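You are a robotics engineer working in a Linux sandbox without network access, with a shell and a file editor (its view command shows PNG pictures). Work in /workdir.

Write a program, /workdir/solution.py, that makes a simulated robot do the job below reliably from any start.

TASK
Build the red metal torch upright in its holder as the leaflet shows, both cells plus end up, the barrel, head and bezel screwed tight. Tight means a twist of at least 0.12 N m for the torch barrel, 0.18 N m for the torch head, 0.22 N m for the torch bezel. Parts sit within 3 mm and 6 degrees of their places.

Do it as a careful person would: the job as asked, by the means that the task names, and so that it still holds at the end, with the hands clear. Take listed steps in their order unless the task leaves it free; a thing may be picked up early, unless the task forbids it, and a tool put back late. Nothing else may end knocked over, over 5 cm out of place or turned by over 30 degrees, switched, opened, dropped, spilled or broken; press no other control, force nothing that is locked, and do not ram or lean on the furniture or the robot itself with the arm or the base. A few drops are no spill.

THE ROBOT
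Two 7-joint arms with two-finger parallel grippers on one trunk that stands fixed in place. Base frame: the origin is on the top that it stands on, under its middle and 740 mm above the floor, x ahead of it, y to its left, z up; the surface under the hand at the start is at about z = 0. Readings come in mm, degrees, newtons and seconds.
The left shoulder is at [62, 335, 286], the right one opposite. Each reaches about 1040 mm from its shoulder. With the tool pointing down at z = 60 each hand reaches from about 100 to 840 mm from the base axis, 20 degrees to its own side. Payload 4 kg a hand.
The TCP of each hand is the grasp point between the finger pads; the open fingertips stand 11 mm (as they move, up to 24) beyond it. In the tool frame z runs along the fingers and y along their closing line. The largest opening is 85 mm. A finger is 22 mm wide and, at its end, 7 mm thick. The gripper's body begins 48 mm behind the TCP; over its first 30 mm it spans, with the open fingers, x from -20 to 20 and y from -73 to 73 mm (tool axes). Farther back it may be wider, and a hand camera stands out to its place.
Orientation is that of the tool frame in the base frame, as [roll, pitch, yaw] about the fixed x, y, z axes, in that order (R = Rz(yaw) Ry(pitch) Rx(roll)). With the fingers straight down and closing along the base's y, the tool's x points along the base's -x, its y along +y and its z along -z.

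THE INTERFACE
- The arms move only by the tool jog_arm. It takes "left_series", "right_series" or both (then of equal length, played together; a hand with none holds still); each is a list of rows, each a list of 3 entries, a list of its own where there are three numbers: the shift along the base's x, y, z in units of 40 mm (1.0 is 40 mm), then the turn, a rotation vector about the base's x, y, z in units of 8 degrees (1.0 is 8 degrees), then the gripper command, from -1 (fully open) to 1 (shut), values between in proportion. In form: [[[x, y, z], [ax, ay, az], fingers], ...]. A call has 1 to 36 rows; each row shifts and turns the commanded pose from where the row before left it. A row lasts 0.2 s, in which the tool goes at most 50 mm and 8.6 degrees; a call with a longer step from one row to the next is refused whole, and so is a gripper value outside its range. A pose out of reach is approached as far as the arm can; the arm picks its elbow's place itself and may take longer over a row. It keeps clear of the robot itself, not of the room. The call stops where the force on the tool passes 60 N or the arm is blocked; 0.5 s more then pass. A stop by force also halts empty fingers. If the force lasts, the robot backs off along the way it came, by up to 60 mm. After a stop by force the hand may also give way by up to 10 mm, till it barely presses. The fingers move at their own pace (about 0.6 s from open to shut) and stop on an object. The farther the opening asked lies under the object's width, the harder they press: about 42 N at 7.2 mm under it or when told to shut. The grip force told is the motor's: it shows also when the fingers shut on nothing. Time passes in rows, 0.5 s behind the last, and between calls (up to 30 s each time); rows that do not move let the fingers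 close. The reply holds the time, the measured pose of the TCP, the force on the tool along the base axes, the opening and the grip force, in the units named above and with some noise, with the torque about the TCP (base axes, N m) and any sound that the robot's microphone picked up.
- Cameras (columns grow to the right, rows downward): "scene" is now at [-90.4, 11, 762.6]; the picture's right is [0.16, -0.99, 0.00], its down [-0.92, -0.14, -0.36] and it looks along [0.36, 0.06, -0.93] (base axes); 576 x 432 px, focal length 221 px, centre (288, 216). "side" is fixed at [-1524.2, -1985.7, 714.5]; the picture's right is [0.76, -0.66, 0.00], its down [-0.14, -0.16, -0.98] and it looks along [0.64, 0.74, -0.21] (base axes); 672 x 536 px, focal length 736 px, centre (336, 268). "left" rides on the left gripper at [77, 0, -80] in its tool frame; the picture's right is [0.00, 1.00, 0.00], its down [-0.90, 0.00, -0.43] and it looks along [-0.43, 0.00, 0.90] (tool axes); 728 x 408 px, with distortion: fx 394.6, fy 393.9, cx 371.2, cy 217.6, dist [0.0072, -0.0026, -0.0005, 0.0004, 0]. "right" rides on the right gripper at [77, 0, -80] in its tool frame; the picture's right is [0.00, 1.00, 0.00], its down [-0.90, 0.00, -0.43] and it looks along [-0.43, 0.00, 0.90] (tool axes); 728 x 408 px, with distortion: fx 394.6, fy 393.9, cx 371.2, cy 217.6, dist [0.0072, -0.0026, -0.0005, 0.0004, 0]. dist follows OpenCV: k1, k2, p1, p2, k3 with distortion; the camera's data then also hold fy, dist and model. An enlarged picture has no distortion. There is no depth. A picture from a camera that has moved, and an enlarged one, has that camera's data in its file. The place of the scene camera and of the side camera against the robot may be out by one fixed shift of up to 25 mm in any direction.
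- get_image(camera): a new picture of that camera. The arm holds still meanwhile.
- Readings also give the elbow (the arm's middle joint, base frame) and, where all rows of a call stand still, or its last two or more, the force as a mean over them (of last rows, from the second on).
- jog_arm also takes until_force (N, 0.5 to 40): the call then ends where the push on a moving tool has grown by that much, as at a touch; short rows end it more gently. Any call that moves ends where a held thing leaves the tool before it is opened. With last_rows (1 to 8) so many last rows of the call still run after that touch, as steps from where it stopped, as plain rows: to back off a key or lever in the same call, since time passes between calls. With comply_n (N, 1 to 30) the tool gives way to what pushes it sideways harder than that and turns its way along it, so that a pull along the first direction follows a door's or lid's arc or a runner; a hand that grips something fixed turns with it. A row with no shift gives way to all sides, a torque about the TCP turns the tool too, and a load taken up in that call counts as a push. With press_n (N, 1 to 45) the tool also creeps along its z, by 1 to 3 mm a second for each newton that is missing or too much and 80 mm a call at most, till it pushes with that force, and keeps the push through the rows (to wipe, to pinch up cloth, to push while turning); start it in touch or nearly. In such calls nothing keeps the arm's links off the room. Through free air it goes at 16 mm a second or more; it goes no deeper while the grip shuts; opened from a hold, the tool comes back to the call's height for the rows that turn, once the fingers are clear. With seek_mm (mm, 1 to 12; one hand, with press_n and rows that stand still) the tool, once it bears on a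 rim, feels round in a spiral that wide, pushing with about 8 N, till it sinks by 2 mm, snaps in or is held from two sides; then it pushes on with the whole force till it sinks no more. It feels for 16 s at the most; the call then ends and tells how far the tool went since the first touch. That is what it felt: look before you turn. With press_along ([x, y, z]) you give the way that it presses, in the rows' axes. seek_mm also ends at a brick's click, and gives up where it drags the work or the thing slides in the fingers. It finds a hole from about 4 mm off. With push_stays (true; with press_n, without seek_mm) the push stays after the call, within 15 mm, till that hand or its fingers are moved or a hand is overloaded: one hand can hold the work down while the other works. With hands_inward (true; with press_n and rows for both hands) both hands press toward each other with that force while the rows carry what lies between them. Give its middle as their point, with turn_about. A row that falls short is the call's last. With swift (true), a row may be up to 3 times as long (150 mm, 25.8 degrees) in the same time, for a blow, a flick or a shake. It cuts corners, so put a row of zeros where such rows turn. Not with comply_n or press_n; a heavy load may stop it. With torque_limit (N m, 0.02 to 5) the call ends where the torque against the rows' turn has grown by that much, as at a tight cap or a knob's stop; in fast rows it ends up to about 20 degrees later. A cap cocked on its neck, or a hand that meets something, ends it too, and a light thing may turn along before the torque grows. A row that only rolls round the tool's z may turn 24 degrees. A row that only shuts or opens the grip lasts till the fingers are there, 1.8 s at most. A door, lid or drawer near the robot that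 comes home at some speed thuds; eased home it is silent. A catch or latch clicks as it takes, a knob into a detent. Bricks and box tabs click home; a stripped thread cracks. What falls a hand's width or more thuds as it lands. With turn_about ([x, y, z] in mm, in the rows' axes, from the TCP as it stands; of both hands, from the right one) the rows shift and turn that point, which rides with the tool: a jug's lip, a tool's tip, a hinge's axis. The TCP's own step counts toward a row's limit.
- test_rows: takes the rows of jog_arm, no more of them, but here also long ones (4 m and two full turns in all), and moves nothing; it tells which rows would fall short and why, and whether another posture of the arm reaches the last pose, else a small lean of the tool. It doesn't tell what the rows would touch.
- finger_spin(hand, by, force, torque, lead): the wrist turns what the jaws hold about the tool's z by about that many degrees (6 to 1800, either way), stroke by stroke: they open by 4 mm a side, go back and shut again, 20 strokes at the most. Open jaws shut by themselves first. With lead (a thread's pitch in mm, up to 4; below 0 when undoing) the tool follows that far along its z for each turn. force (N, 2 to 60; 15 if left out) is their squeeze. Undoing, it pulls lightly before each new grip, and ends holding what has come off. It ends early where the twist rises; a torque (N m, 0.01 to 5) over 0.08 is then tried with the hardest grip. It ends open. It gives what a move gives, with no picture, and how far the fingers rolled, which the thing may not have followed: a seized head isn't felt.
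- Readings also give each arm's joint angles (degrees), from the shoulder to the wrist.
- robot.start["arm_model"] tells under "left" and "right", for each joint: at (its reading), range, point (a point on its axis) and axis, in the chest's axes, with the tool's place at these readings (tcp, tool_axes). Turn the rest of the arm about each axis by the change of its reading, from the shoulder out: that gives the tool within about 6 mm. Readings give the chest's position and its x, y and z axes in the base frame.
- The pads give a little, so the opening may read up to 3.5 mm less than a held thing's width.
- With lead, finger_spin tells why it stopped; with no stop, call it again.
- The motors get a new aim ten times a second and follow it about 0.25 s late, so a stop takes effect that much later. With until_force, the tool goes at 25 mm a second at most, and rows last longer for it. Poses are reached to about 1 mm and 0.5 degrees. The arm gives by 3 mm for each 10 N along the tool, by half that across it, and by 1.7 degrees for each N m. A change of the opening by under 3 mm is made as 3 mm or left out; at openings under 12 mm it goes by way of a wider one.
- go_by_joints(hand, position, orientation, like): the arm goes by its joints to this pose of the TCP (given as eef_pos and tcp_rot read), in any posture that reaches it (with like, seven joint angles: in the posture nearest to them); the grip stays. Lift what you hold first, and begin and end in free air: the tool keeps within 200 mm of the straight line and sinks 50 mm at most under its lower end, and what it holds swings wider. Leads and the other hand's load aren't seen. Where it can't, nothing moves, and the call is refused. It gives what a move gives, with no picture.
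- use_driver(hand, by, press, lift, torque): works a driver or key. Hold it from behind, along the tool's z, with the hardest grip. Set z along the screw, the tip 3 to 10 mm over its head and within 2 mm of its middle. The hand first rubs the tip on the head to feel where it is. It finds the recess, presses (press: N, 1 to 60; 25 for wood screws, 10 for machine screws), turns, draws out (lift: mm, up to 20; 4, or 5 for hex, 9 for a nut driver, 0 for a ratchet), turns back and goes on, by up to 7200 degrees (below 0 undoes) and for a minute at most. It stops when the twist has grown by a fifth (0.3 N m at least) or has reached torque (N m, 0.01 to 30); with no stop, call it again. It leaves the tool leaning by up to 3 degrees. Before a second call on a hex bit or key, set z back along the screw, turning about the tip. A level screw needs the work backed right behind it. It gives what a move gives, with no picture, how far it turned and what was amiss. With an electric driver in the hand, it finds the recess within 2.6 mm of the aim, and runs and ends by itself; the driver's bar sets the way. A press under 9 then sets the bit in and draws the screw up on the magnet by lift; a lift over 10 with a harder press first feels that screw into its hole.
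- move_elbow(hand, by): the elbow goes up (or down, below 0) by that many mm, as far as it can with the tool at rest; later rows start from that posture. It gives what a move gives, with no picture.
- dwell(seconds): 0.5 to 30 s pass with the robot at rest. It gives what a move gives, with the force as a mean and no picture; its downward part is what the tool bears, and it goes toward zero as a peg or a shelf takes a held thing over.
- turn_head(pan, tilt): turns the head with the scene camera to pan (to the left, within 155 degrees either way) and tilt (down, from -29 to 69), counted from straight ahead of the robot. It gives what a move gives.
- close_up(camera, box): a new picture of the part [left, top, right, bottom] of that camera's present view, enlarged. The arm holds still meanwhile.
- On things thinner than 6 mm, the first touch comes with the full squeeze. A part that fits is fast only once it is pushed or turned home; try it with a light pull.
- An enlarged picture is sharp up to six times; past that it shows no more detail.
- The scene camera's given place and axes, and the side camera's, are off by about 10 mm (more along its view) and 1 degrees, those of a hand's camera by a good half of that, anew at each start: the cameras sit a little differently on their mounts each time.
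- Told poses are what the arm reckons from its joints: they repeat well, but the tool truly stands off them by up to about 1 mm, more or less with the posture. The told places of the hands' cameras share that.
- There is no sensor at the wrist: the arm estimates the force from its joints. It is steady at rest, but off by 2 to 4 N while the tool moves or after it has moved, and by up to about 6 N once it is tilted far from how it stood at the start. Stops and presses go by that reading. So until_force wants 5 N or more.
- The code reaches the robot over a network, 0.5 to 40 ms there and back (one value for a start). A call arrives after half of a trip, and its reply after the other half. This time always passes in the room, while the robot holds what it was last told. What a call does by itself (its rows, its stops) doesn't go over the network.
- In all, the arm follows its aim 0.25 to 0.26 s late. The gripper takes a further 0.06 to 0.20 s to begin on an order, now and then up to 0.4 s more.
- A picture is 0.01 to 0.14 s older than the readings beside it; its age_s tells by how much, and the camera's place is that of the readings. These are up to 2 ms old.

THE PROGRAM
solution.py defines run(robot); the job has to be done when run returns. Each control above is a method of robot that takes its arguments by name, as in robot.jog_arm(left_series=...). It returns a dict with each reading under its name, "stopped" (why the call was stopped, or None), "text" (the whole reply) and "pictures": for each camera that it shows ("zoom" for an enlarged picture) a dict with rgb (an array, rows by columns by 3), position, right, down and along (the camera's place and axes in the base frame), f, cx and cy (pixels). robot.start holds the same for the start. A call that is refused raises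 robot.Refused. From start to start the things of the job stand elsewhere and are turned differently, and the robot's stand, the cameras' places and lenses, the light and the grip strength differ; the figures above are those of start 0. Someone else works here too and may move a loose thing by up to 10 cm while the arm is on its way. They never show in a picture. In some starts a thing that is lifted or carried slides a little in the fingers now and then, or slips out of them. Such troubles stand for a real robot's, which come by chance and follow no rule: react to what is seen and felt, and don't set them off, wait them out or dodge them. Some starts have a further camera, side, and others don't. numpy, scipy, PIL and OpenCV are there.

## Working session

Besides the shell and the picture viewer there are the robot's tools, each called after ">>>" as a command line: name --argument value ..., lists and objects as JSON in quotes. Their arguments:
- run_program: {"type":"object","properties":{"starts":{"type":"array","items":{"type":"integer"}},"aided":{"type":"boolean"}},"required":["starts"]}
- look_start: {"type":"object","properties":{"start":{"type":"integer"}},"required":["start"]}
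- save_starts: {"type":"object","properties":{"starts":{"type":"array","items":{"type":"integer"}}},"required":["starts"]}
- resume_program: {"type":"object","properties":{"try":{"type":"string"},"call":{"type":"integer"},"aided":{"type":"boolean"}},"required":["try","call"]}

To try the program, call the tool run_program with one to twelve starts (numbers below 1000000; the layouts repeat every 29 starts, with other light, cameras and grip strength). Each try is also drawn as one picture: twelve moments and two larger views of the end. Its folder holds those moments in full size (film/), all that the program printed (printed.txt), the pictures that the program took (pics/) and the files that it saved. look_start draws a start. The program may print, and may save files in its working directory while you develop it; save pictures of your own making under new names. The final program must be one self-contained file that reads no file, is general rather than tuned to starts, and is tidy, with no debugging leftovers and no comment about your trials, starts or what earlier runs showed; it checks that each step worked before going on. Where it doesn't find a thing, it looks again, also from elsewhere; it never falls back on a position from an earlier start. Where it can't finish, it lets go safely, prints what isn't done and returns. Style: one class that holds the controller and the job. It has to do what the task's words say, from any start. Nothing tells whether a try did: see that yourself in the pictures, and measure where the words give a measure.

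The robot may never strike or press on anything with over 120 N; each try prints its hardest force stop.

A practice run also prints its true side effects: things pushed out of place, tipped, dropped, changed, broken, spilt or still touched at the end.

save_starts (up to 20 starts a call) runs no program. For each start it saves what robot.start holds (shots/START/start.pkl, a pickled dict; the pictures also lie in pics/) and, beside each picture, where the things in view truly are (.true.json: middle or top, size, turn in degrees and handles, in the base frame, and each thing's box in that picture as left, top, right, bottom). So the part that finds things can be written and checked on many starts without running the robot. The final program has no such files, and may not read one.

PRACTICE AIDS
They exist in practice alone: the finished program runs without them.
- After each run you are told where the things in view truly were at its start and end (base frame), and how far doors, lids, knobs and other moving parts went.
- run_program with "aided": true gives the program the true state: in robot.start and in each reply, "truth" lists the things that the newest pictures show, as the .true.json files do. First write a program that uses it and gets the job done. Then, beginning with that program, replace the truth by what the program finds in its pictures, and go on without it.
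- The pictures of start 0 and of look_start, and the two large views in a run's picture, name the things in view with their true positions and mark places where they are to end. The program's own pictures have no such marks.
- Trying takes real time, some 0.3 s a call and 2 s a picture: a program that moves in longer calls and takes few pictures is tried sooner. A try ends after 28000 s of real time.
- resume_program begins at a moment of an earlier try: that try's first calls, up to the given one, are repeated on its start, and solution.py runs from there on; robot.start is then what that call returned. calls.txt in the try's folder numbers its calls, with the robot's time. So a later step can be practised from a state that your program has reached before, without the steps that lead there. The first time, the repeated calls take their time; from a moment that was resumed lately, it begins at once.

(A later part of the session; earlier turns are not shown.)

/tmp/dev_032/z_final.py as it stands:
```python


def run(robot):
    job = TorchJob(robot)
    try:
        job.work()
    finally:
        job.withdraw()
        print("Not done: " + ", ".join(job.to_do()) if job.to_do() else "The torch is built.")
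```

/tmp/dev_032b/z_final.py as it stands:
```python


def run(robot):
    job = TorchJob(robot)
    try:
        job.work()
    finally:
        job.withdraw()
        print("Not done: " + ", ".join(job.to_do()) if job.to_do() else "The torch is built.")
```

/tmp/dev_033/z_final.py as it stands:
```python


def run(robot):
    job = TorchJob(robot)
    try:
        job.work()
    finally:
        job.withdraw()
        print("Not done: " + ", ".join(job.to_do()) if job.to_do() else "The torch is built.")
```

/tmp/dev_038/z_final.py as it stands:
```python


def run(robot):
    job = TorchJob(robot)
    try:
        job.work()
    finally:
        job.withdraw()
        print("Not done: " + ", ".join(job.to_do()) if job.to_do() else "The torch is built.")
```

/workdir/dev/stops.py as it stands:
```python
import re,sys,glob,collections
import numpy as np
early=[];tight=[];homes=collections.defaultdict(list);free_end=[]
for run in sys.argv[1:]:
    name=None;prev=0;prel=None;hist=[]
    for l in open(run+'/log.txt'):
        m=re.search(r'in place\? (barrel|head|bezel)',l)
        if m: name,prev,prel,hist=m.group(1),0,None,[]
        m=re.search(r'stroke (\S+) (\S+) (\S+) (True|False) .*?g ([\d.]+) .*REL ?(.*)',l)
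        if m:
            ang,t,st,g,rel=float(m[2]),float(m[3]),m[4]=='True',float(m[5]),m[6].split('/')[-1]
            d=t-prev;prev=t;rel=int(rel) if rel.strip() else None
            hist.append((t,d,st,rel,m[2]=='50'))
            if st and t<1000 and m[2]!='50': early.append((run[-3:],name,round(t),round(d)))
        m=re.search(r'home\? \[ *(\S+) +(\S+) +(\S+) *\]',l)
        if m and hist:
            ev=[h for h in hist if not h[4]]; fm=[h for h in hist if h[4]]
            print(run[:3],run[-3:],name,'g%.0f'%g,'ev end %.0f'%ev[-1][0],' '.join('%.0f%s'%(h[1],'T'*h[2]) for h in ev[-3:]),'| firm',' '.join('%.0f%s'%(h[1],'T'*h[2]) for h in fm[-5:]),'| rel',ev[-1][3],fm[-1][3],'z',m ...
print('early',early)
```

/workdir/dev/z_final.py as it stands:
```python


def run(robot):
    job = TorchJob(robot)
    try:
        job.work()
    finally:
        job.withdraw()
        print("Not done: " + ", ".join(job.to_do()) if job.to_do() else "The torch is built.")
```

>>> run_program --starts '[130,139,137,142,143,144,145,147,148,150,152,153]' --aided true

```text
start 130: the program ran to its end; ended at 1570 s after 1041 calls; force stops 0; side effects: none; picture: runs/038_start130/film.png
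truly, at the start (base frame, mm): tail cap middle [314.0, -314.0, 16.0], turned -52.0 degrees; round cell middle [277.0, -528.0, 25.0], turned 107.0 degrees; round cell middle [197.0, -596.0, 25.0], turned 162.0 degrees; led holder middle [302.0, -167.0, 7.0], turned 95.0 degrees; wide reflector middle [205.0, -187.0, 12.0], turned -37.0 degrees; round lens middle [133.0, 38.0, 5.0], turned -75.0 degrees; torch barrel middle [23.0, -190.0, 16.0], turned -78.0 degrees; torch head middle [188.0, -438.0, 21.0], turned -167.0 degrees; torch bezel middle [115.0, -120.0, 10.0], turned 174.0 degrees
truly, at the end (base frame, mm): tail cap middle [175.0, -330.0, 24.0], turned -91.0 degrees; round cell middle [175.0, -330.0, 114.0], turned -114.0 degrees; round cell middle [175.0, -330.0, 64.0], turned -49.0 degrees; led holder middle [176.0, -330.0, 147.0], turned 84.0 degrees; wide reflector middle [175.0, -330.0, 169.0], turned -28.0 degrees; round lens middle [175.0, -330.0, 180.0], turned -33.0 degrees; torch barrel middle [175.0, -330.0, 88.0], turned -160.0 degrees; torch head middle [175.0, -330.0, 156.0], turned -169.0 degrees; torch bezel middle [175.0, -330.0, 178.0], turned 161.0 degrees
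The torch is built.

start 139: the program ran to its end; ended at 1625 s after 1163 calls; force stops 0; side effects: none; picture: runs/038_start139/film.png
truly, at the start (base frame, mm): tail cap middle [156.0, -627.0, 16.0], turned 167.0 degrees; round cell middle [264.0, -464.0, 25.0], turned -91.0 degrees; round cell middle [159.0, -542.0, 25.0], turned -85.0 degrees; led holder middle [337.0, -286.0, 7.0], turned -159.0 degrees; wide reflector middle [310.0, -81.0, 12.0], turned 34.0 degrees; round lens middle [253.0, -163.0, 5.0], turned -62.0 degrees; torch barrel middle [38.0, -189.0, 16.0], turned -63.0 degrees; torch head middle [133.0, -126.0, 21.0], turned -31.0 degrees; torch bezel middle [196.0, 26.0, 10.0], turned -117.0 degrees; barrel peg middle [105.0, -480.0, 14.0], turned 90.0 degrees
truly, at the end (base frame, mm): tail cap middle [175.0, -330.0, 24.0], turned 152.0 degrees; round cell middle [175.0, -330.0, 114.0], turned -55.0 degrees; round cell middle [174.0, -330.0, 64.0], turned 51.0 degrees; led holder middle [176.0, -330.0, 147.0], turned -144.0 degrees; wide reflector middle [175.0, -330.0, 169.0], turned -35.0 degrees; round lens middle [175.0, -329.0, 180.0], turned -136.0 degrees; torch barrel middle [175.0, -330.0, 88.0], turned 74.0 degrees; torch head middle [175.0, -330.0, 156.0], turned -62.0 degrees; torch bezel middle [175.0, -330.0, 178.0], turned -130.0 degrees
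The torch is built.

start 137: the program ran to its end; ended at 1562 s after 998 calls; force stops 0; side effects: none; picture: runs/038_start137/film.png
truly, at the start (base frame, mm): tail cap middle [128.0, 150.0, 16.0], turned -14.0 degrees; round cell middle [238.0, -117.0, 25.0], turned -114.0 degrees; round cell middle [62.0, -87.0, 25.0], turned -149.0 degrees; led holder middle [246.0, 294.0, 7.0], turned 69.0 degrees; wide reflector middle [217.0, 53.0, 12.0], turned 162.0 degrees; round lens middle [205.0, 375.0, 5.0], turned 71.0 degrees; torch barrel middle [138.0, -74.0, 21.0], turned 86.0 degrees; torch head middle [149.0, 232.0, 21.0], turned -102.0 degrees; torch bezel middle [35.0, 96.0, 10.0], turned 97.0 degrees; barrel peg middle [143.0, -119.0, 14.0], turned 88.0 degrees
truly, at the end (base frame, mm): tail cap middle [125.0, 20.0, 24.0], turned 32.0 degrees; round cell middle [125.0, 21.0, 114.0], turned -143.0 degrees; round cell middle [125.0, 19.0, 64.0], turned -119.0 degrees; led holder middle [125.0, 20.0, 147.0], turned 119.0 degrees; wide reflector middle [125.0, 20.0, 169.0], turned 163.0 degrees; round lens middle [125.0, 20.0, 180.0], turned 120.0 degrees; torch barrel middle [125.0, 20.0, 88.0], turned 154.0 degrees; torch head middle [125.0, 20.0, 156.0], turned -118.0 degrees; torch bezel middle [125.0, 20.0, 178.0], turned 62.0 degrees
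The torch is built.

start 142: the program ran to its end; ended at 1444 s after 1050 calls; force stops 0; side effects: none; picture: runs/038_start142/film.png
truly, at the start (base frame, mm): tail cap middle [30.0, 661.0, 16.0], turned 114.0 degrees; round cell middle [65.0, 589.0, 25.0], turned -96.0 degrees; led holder middle [61.0, 453.0, 7.0], turned 70.0 degrees; wide reflector middle [153.0, 54.0, 12.0], turned 103.0 degrees; round lens middle [289.0, 344.0, 5.0], turned -93.0 degrees; torch barrel middle [295.0, 428.0, 16.0], turned 156.0 degrees; torch head middle [325.0, 516.0, 21.0], turned -98.0 degrees; torch bezel middle [312.0, 175.0, 10.0], turned 35.0 degrees; lens carton middle [540.0, 30.0, 45.0], turned -93.0 degrees; leaflet middle [494.0, 380.0, 133.0], turned -90.0 degrees; reflector carton middle [535.0, 715.0, 60.0], turned -88.0 degrees; barrel peg middle [245.0, 530.0, 14.0], turned -90.0 degrees; burnt module middle [245.0, -160.0, 20.0], turned -70.0 degrees; leaflet middle [494.0, -320.0, 133.0], turned -90.0 degrees
truly, at the end (base frame, mm): tail cap middle [175.0, 380.0, 24.0], turned -29.0 degrees; round cell middle [175.0, 379.0, 114.0], turned -177.0 degrees; led holder middle [175.0, 381.0, 147.0], turned 51.0 degrees; wide reflector middle [175.0, 380.0, 169.0], turned 155.0 degrees; round lens middle [175.0, 380.0, 180.0], turned -86.0 degrees; torch barrel middle [175.0, 380.0, 88.0], turned 3.0 degrees; torch head middle [175.0, 380.0, 156.0], turned 178.0 degrees; torch bezel middle [175.0, 380.0, 178.0], turned 16.0 degrees
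The torch is built.

start 143: the program ran to its end; ended at 1412 s after 1034 calls; force stops 0; side effects: none; picture: runs/038_start143/film.png
truly, at the start (base frame, mm): tail cap middle [70.0, 550.0, 16.0], turned -108.0 degrees; round cell middle [8.0, 440.0, 25.0], turned 59.0 degrees; round cell middle [280.0, 494.0, 25.0], turned 153.0 degrees; led holder middle [25.0, 137.0, 7.0], turned -129.0 degrees; wide reflector middle [45.0, 196.0, 12.0], turned -95.0 degrees; round lens middle [223.0, 54.0, 5.0], turned 135.0 degrees; torch barrel middle [314.0, 147.0, 16.0], turned 56.0 degrees; torch head middle [337.0, 377.0, 21.0], turned 40.0 degrees; torch bezel middle [312.0, 86.0, 10.0], turned -159.0 degrees; reflector carton middle [535.0, 615.0, 60.0], turned -88.0 degrees; leaflet middle [514.0, 266.0, 133.0], turned -90.0 degrees; lens carton middle [540.0, -70.0, 45.0], turned -93.0 degrees; barrel peg middle [245.0, 430.0, 14.0], turned -90.0 degrees; burnt module middle [245.0, -260.0, 20.0], turned -70.0 degrees
truly, at the end (base frame, mm): tail cap middle [175.0, 280.0, 24.0], turned -88.0 degrees; round cell middle [174.0, 280.0, 114.0], turned 59.0 degrees; round cell middle [176.0, 280.0, 64.0], turned 61.0 degrees; led holder middle [176.0, 280.0, 147.0], turned -166.0 degrees; wide reflector middle [175.0, 280.0, 169.0], turned 0.0 degrees; round lens middle [175.0, 280.0, 180.0], turned 132.0 degrees; torch barrel middle [175.0, 280.0, 88.0], turned -98.0 degrees; torch head middle [175.0, 280.0, 156.0], turned -57.0 degrees; torch bezel middle [175.0, 280.0, 178.0], turned 157.0 degrees
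The torch is built.

start 144: the program ran to its end; ended at 1280 s after 900 calls; force stops 0; side effects: none; picture: runs/038_start144/film.png
truly, at the start (base frame, mm): tail cap middle [171.0, 428.0, 16.0], turned -93.0 degrees; round cell middle [63.0, 236.0, 25.0], turned -6.0 degrees; round cell middle [285.0, 197.0, 25.0], turned 56.0 degrees; led holder middle [108.0, 154.0, 7.0], turned -172.0 degrees; wide reflector middle [144.0, -213.0, 12.0], turned 145.0 degrees; round lens middle [293.0, -44.0, 5.0], turned 51.0 degrees; torch barrel middle [198.0, 366.0, 16.0], turned -93.0 degrees; torch head middle [319.0, 34.0, 21.0], turned -13.0 degrees; torch bezel middle [198.0, -116.0, 10.0], turned 18.0 degrees; leaflet middle [488.0, 76.0, 133.0], turned -89.0 degrees; reflector carton middle [535.0, 415.0, 60.0], turned -88.0 degrees; barrel peg middle [206.0, 225.0, 14.0], turned -119.0 degrees; lens carton middle [540.0, -270.0, 45.0], turned -93.0 degrees
truly, at the end (base frame, mm): tail cap middle [175.0, 80.0, 24.0], turned -148.0 degrees; round cell middle [175.0, 80.0, 114.0], turned -19.0 degrees; round cell middle [175.0, 81.0, 64.0], turned 82.0 degrees; led holder middle [175.0, 80.0, 147.0], turned 74.0 degrees; wide reflector middle [175.0, 80.0, 169.0], turned -173.0 degrees; round lens middle [175.0, 80.0, 180.0], turned 62.0 degrees; torch barrel middle [175.0, 80.0, 88.0], turned -53.0 degrees; torch head middle [175.0, 80.0, 156.0], turned -38.0 degrees; torch bezel middle [175.0, 80.0, 178.0], turned 26.0 degrees
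The torch is built.

start 145: the program ran to its end; ended at 1189 s after 841 calls; force stops 0; side effects: none; picture: runs/038_start145/film.png
truly, at the start (base frame, mm): tail cap middle [157.0, 270.0, 16.0], turned 141.0 degrees; round cell middle [-28.0, 225.0, 25.0], turned -154.0 degrees; round cell middle [150.0, 99.0, 25.0], turned -169.0 degrees; led holder middle [48.0, -124.0, 7.0], turned -37.0 degrees; wide reflector middle [196.0, -303.0, 12.0], turned -161.0 degrees; round lens middle [304.0, 14.0, 5.0], turned -151.0 degrees; torch barrel middle [327.0, -139.0, 16.0], turned 133.0 degrees; torch head middle [316.0, -204.0, 21.0], turned 103.0 degrees; torch bezel middle [160.0, -164.0, 10.0], turned 109.0 degrees; leaflet middle [471.0, -27.0, 133.0], turned -88.0 degrees; lens carton middle [540.0, -370.0, 45.0], turned -93.0 degrees; reflector carton middle [535.0, 315.0, 60.0], turned -88.0 degrees; barrel peg middle [245.0, 130.0, 14.0], turned -90.0 degrees
truly, at the end (base frame, mm): tail cap middle [175.0, -20.0, 24.0], turned -152.0 degrees; round cell middle [175.0, -19.0, 114.0], turned -136.0 degrees; round cell middle [175.0, -19.0, 64.0], turned -174.0 degrees; led holder middle [175.0, -19.0, 147.0], turned -7.0 degrees; wide reflector middle [175.0, -20.0, 169.0], turned -165.0 degrees; round lens middle [175.0, -20.0, 180.0], turned -153.0 degrees; torch barrel middle [175.0, -20.0, 88.0], turned -158.0 degrees; torch head middle [175.0, -20.0, 156.0], turned 96.0 degrees; torch bezel middle [175.0, -20.0, 178.0], turned 70.0 degrees
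The torch is built.

start 147: the program ran to its end; ended at 1738 s after 1085 calls; force stops 0; side effects: none; picture: runs/038_start147/film.png
truly, at the start (base frame, mm): tail cap middle [119.0, 163.0, 16.0], turned 127.0 degrees; round cell middle [46.0, 223.0, 25.0], turned -115.0 degrees; round cell middle [293.0, 229.0, 25.0], turned 111.0 degrees; led holder middle [161.0, -281.0, 7.0], turned -92.0 degrees; wide reflector middle [194.0, 71.0, 12.0], turned 4.0 degrees; round lens middle [216.0, -124.0, 5.0], turned -12.0 degrees; torch barrel middle [272.0, 18.0, 16.0], turned 78.0 degrees; torch head middle [287.0, -341.0, 21.0], turned 14.0 degrees; torch bezel middle [289.0, -28.0, 10.0], turned -118.0 degrees; leaflet middle [504.0, -33.0, 133.0], turned -92.0 degrees; reflector carton middle [535.0, 315.0, 60.0], turned -88.0 degrees; barrel peg middle [290.0, 104.0, 14.0], turned -108.0 degrees; lens carton middle [540.0, -370.0, 45.0], turned -93.0 degrees
truly, at the end (base frame, mm): tail cap middle [175.0, -20.0, 24.0], turned 152.0 degrees; round cell middle [175.0, -20.0, 64.0], turned -32.0 degrees; round cell middle [176.0, -20.0, 114.0], turned 102.0 degrees; led holder middle [176.0, -20.0, 147.0], turned -101.0 degrees; wide reflector middle [175.0, -20.0, 169.0], turned -15.0 degrees; round lens middle [175.0, -20.0, 180.0], turned -68.0 degrees; torch barrel middle [175.0, -20.0, 88.0], turned -170.0 degrees; torch head middle [175.0, -20.0, 156.0], turned 163.0 degrees; torch bezel middle [175.0, -20.0, 178.0], turned -145.0 degrees
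The torch is built.

start 148: the program ran to its end; ended at 2604 s after 1104 calls; force stops 0; side effects: none; picture: runs/038_start148/film.png
truly, at the start (base frame, mm): tail cap middle [80.0, -142.0, 16.0], turned 57.0 degrees; round cell middle [189.0, 254.0, 25.0], turned 74.0 degrees; round cell middle [250.0, 229.0, 25.0], turned 103.0 degrees; led holder middle [139.0, -113.0, 7.0], turned 178.0 degrees; wide reflector middle [300.0, -182.0, 12.0], turned -171.0 degrees; round lens middle [13.0, -182.0, 5.0], turned -101.0 degrees; torch barrel middle [160.0, 102.0, 66.0], turned -112.0 degrees; torch head middle [357.0, -278.0, 21.0], turned -152.0 degrees; torch bezel middle [272.0, 17.0, 10.0], turned -53.0 degrees; leaflet middle [467.0, -14.0, 133.0], turned -90.0 degrees; reflector carton middle [535.0, 315.0, 60.0], turned -88.0 degrees; lens carton middle [540.0, -370.0, 45.0], turned -93.0 degrees; barrel peg middle [160.0, 102.0, 14.0], turned -112.0 degrees
truly, at the end (base frame, mm): tail cap middle [64.0, -29.0, 16.0], turned 87.0 degrees; round cell middle [189.0, 254.0, 25.0], turned 74.0 degrees; round cell middle [250.0, 229.0, 25.0], turned 103.0 degrees; led holder middle [167.0, -152.0, 7.0], turned -147.0 degrees; wide reflector middle [300.0, -182.0, 12.0], turned -171.0 degrees; round lens middle [13.0, -182.0, 5.0], turned -101.0 degrees; torch barrel middle [160.0, 102.0, 66.0], turned -112.0 degrees; torch head middle [357.0, -278.0, 21.0], turned -152.0 degrees; torch bezel middle [272.0, 17.0, 10.0], turned -53.0 degrees
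Not done: fitting the cap, fitting the barrel, fitting the cell, fitting the led, fitting the head, fitting the reflector, fitting the lens, fitting the bezel

start 150: the program ran to its end; ended at 1205 s after 839 calls; force stops 0; side effects: none; picture: runs/038_start150/film.png
truly, at the start (base frame, mm): tail cap middle [58.0, -78.0, 16.0], turned -3.0 degrees; round cell middle [115.0, 131.0, 25.0], turned -61.0 degrees; round cell middle [185.0, 274.0, 25.0], turned 62.0 degrees; led holder middle [99.0, 46.0, 7.0], turned 49.0 degrees; wide reflector middle [76.0, -222.0, 12.0], turned -100.0 degrees; round lens middle [158.0, -303.0, 5.0], turned -14.0 degrees; torch barrel middle [292.0, -156.0, 16.0], turned 123.0 degrees; torch head middle [297.0, -238.0, 21.0], turned -8.0 degrees; torch bezel middle [289.0, -338.0, 10.0], turned -93.0 degrees; leaflet middle [490.0, -44.0, 133.0], turned -93.0 degrees; lens carton middle [540.0, -370.0, 45.0], turned -93.0 degrees; leaflet middle [494.0, -720.0, 133.0], turned -90.0 degrees; burnt module middle [245.0, -560.0, 20.0], turned -70.0 degrees; thumb nut middle [175.0, -673.0, 123.0], turned -90.0 degrees; reflector carton middle [535.0, 315.0, 60.0], turned -88.0 degrees; lantern hood middle [175.0, -720.0, 120.0], turned -90.0 degrees
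truly, at the end (base frame, mm): tail cap middle [175.0, -20.0, 24.0], turned 92.0 degrees; round cell middle [175.0, -21.0, 64.0], turned -50.0 degrees; round cell middle [175.0, -20.0, 114.0], turned 69.0 degrees; led holder middle [175.0, -20.0, 147.0], turned 30.0 degrees; wide reflector middle [175.0, -20.0, 169.0], turned -114.0 degrees; round lens middle [175.0, -21.0, 180.0], turned -44.0 degrees; torch barrel middle [175.0, -20.0, 88.0], turned -161.0 degrees; torch head middle [175.0, -20.0, 156.0], turned -71.0 degrees; torch bezel middle [175.0, -20.0, 178.0], turned 173.0 degrees
The torch is built.

start 152: the program ran to its end; ended at 1436 s after 963 calls; force stops 0; side effects: none; picture: runs/038_start152/film.png
truly, at the start (base frame, mm): tail cap middle [353.0, 213.0, 16.0], turned 31.0 degrees; round cell middle [135.0, 233.0, 25.0], turned -115.0 degrees; round cell middle [238.0, 326.0, 25.0], turned 47.0 degrees; led holder middle [52.0, 80.0, 7.0], turned 154.0 degrees; wide reflector middle [291.0, -248.0, 12.0], turned 132.0 degrees; round lens middle [371.0, -249.0, 5.0], turned -83.0 degrees; torch barrel middle [185.0, 405.0, 16.0], turned -155.0 degrees; torch head middle [277.0, -148.0, 21.0], turned 42.0 degrees; torch bezel middle [260.0, 30.0, 10.0], turned 144.0 degrees; leaflet middle [509.0, 66.0, 133.0], turned -87.0 degrees; barrel peg middle [245.0, 230.0, 14.0], turned -90.0 degrees; reflector carton middle [535.0, 415.0, 60.0], turned -88.0 degrees; lens carton middle [540.0, -270.0, 45.0], turned -93.0 degrees
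truly, at the end (base frame, mm): tail cap middle [175.0, 80.0, 24.0], turned 31.0 degrees; round cell middle [176.0, 80.0, 64.0], turned -110.0 degrees; round cell middle [175.0, 80.0, 114.0], turned 92.0 degrees; led holder middle [175.0, 80.0, 147.0], turned 149.0 degrees; wide reflector middle [175.0, 80.0, 169.0], turned 104.0 degrees; round lens middle [174.0, 80.0, 180.0], turned -30.0 degrees; torch barrel middle [175.0, 80.0, 88.0], turned -109.0 degrees; torch head middle [175.0, 80.0, 156.0], turned -3.0 degrees; torch bezel middle [175.0, 80.0, 178.0], turned 112.0 degrees
The torch is built.

start 153: the program ran to its end; ended at 1515 s after 1089 calls; force stops 0; side effects: none; picture: runs/038_start153/film.png
truly, at the start (base frame, mm): tail cap middle [288.0, 632.0, 16.0], turned 35.0 degrees; round cell middle [29.0, 619.0, 25.0], turned 24.0 degrees; round cell middle [284.0, 433.0, 25.0], turned 63.0 degrees; led holder middle [55.0, 231.0, 7.0], turned 172.0 degrees; wide reflector middle [63.0, 122.0, 12.0], turned 23.0 degrees; round lens middle [153.0, 255.0, 5.0], turned -1.0 degrees; torch barrel middle [332.0, 296.0, 16.0], turned 40.0 degrees; torch head middle [253.0, 242.0, 21.0], turned -117.0 degrees; torch bezel middle [246.0, 126.0, 10.0], turned 123.0 degrees; lens carton middle [540.0, 30.0, 45.0], turned -93.0 degrees; leaflet middle [481.0, 357.0, 133.0], turned -80.0 degrees; burnt module middle [245.0, -160.0, 20.0], turned -70.0 degrees; barrel peg middle [245.0, 530.0, 14.0], turned -90.0 degrees; reflector carton middle [535.0, 715.0, 60.0], turned -88.0 degrees; thumb nut middle [175.0, -273.0, 123.0], turned -90.0 degrees; leaflet middle [494.0, -320.0, 133.0], turned -90.0 degrees
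truly, at the end (base frame, mm): tail cap middle [175.0, 380.0, 24.0], turned -89.0 degrees; round cell middle [175.0, 379.0, 114.0], turned -46.0 degrees; round cell middle [175.0, 380.0, 64.0], turned 70.0 degrees; led holder middle [175.0, 380.0, 147.0], turned 163.0 degrees; wide reflector middle [175.0, 380.0, 169.0], turned -9.0 degrees; round lens middle [175.0, 380.0, 180.0], turned -20.0 degrees; torch barrel middle [175.0, 380.0, 88.0], turned 2.0 degrees; torch head middle [175.0, 380.0, 156.0], turned -117.0 degrees; torch bezel middle [175.0, 380.0, 178.0], turned 144.0 degrees
The torch is built.
```

```bash
cd /workdir/runs; mkdir -p /tmp/dev_038; cp ../dev/p*.py ../dev/z_final.py /tmp/dev_038/; grep "PRINT\|!!\|sought\|levelled\|Traceback\| plan \|study" 038_start148/log.txt | grep -v "torque grew" | cut -c1-160 | head -24; python3 ../dev/stops.py 038_start130 038_start139 | cut -c1-200 | head -6; python3 ../dev/stops.py 038* | grep -v early | awk '{printf "%s %s %s/%s; ", $2,$3,$(NF-3),$(NF-2)}'
```

```text
[62 161] plan cap left 0 15.50 11.79 seat
[79 211] !! go_by_joints ['stopped (left hand): the held thing left the tool; the commanded pose is now the measured one']
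[79 211] PRINT the left arm was stopped: stopped (left hand): the held thing left the tool; the commanded pose is now the measured one 
[79 211] PRINT the left arm was stopped: stopped (left hand): the held thing left the tool; the commanded pose is now the measured one 
[88 226]    study cap [177.51 -15.35   1.92] [ 1.31  4.58 -6.08] lean 2.2 fit 0.22 like -0.27 [([64.0, -29.0], 0.0, 87.0, 90)]
[115 301]    study cap [ 71.41 -28.    13.96] [22.13  0.35 -8.33] lean 90.3 fit 0.45 like 0.56 [([64.0, -29.0], 0.0, 87.0, 90)]
[148 406]    study cap [178.63 -21.36   7.93] [ 2.43 -1.43 -0.07] lean 1.5 fit 0.20 like -0.22 [([64.0, -29.0], 0.0, 87.0, 90)]
[170 460] PRINT the left arm reaches none of the poses 
[170 460] PRINT the right arm reaches none of the poses 
[171 460] PRINT no hand gets a good view of the cap [([64.0, -29.0], 0.0, 87.0, 90)]
[216 557]    study cap [176.38 -19.74  -1.17] [ 0.18  0.2  -9.17] lean 0.5 fit 0.30 like -0.50 [([64.0, -29.0], 0.0, 87.0, 90)]
[264 669] PRINT the cap is nowhere to be seen [([64.0, -29.0], 0.0, 87.0, 90)]
[271 687]    study cap [175.85 -28.83   6.27] [-0.35 -8.89 -1.73] lean 1.6 fit 0.21 like -0.06 [([64.0, -29.0], 0.0, 87.0, 90)]
[301 749]    study cap [183.98 -16.86   5.98] [ 7.79  3.08 -2.02] lean 2.4 fit 0.20 like -0.20 [([64.0, -29.0], 0.0, 87.0, 90)]
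[340 834]    study cap [176.4  -20.94   8.18] [ 0.2  -1.    0.17] lean 0.5 fit 0.20 like -0.03 [([64.0, -29.0], 0.0, 87.0, 90)]
[403 980]    study cap [176.73 -20.77   8.15] [ 0.53 -0.83  0.15] lean 3.1 fit 0.23 like -0.08 [([64.0, -29.0], 0.0, 87.0, 90)]
[459 1112] PRINT the cap is nowhere to be seen [([64.0, -29.0], 0.0, 87.0, 90)]
[466 1130]    study cap [185.01 -20.07   3.89] [ 8.82 -0.13 -4.11] lean 3.4 fit 0.19 like -0.20 [([64.0, -29.0], 0.0, 87.0, 90)]
[491 1186]    study cap [179.4  -21.22   7.99] [ 3.21 -1.28 -0.01] lean 3.9 fit 0.20 like -0.24 [([64.0, -29.0], 0.0, 87.0, 90)]
[530 1268]    study cap [182.27 -28.22   6.06] [ 6.07 -8.28 -1.94] lean 3.1 fit 0.21 like -0.15 [([64.0, -29.0], 0.0, 87.0, 90)]
[590 1405]    study cap [176.47 -20.38   9.86] [ 0.28 -0.44  1.86] lean 0.5 fit 0.20 like -0.30 [([64.0, -29.0], 0.0, 87.0, 90)]
[642 1524] PRINT the cap is nowhere to be seen [([64.0, -29.0], 0.0, 87.0, 90)]
[651 1544]    study cap [176.45 -20.93   7.02] [ 0.25 -0.99 -0.98] lean 3.1 fit 0.21 like -0.20 [([64.0, -29.0], 0.0, 87.0, 90)]
[676 1598]    study cap [177.37 -19.99   0.43] [ 1.17 -0.05 -7.57] lean 0.9 fit 0.32 like -0.49 [([64.0, -29.0], 0.0, 87.0, 90)]
038 130 barrel g43 ev end 1093 18T 10T 9T | firm 18T 35T 22T 13T 31T | rel -3 -1 z -0.96
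038 130 head g44 ev end 1120 53 31T 19T | firm 7T 7T 9T 9T 11T | rel 21 33 z 0.28
038 130 bezel g43 ev end 1101 31T 7T 22T | firm 8T 6T 12T 12T 11T | rel 17 28 z -0.72
038 139 barrel g40 ev end 1100 15T 7T 8T | firm 9T 7T 9T 11T 13T | rel 0 0 z 0.64
038 139 head g41 ev end 1096 69 40T 16T | firm 23T 21T 23T 10T 9T | rel 10 24 z -0.28
038 139 bezel g41 ev end 1100 40 22T 5T | firm 9T 8T 10T 6T 6T | rel 20 25 z -0.62
130 barrel -3/-1; 130 head 21/33; 130 bezel 17/28; 137 barrel 1/0; 137 head 23/32; 137 bezel 20/24; 139 barrel 0/0; 139 head 10/24; 139 bezel 20/25; 142 barrel 0/0; 142 head 22/22; 142 bezel 22/23; 143 barrel 0/0; 143 head 22/25; 143 bezel 23/24; 144 barrel -3/0; 144 head 20/21; 144 bezel 13/19; 145 barrel -1/0; 145 head 20/27; 145 bezel 11/24; 147 barrel 1/0; 147 head 15/31; 147 bezel 13/24; 150 barrel 1/1; 150 head 18/24; 150 bezel 12/24; 152 barrel 0/1; 152 head 21/34; 152 bezel 17/24; 153 barrel 0/1; 153 head 16/28; 153 bezel 20/21; 
```

```bash
cd /workdir; ls; ls dev; wc -l dev/p*.py dev/z_final.py 2>/dev/null; cat dev/final.py
```

```text
__pycache__
all_starts.txt
dev
pics
runs
shots
solution.py
start0
base.py
build.sh
cp.txt
e1.py
e2.py
feas.py
feas2.py
final.py
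geo.py
kin.py
lib.py
mont.py
p0_head.py
p1_kin.py
p2_pic.py
p3_vis.py
p3a_find.py
p3b_grip.py
p4_ctl.py
p5_man.py
p6_job.py
short.sh
stops.py
strokes.py
x_common.py
x_dev.py
x_dims.py
x_flag.py
x_led.py
x_m2.py
x_m3.py
x_mech1.py
x_run.py
x_spill.py
x_survey.py
x_tq.py
x_tq2.py
x_tq3.py
x_trial.py
z_final.py
    14 dev/p0_head.py
   171 dev/p1_kin.py
    64 dev/p2_pic.py
   286 dev/p3_vis.py
   230 dev/p3a_find.py
   123 dev/p3b_grip.py
   418 dev/p4_ctl.py
   253 dev/p5_man.py
   422 dev/p6_job.py
     9 dev/z_final.py
  1990 total
"""Writes the finished program: the parts without their dev statements."""
import glob, re, sys
text = ''.join(open(f).read() for f in sorted(glob.glob('/workdir/dev/p[0-9]*.py')) + ['/workdir/dev/z_final.py'])
lines = [l for l in text.split('\n') if not (re.match(r'\s*(log|keep|checkpoint)\(', l) or l.rstrip().endswith('# dev'))]
text = re.sub(r'\n{4,}', '\n\n\n', '\n'.join(lines))
compile(text, 'solution.py', 'exec')
open(sys.argv[1] if len(sys.argv) > 1 else '/workdir/solution.py', 'w').write(text)
print(len(lines), 'lines; longest', max(map(len, lines)))
```

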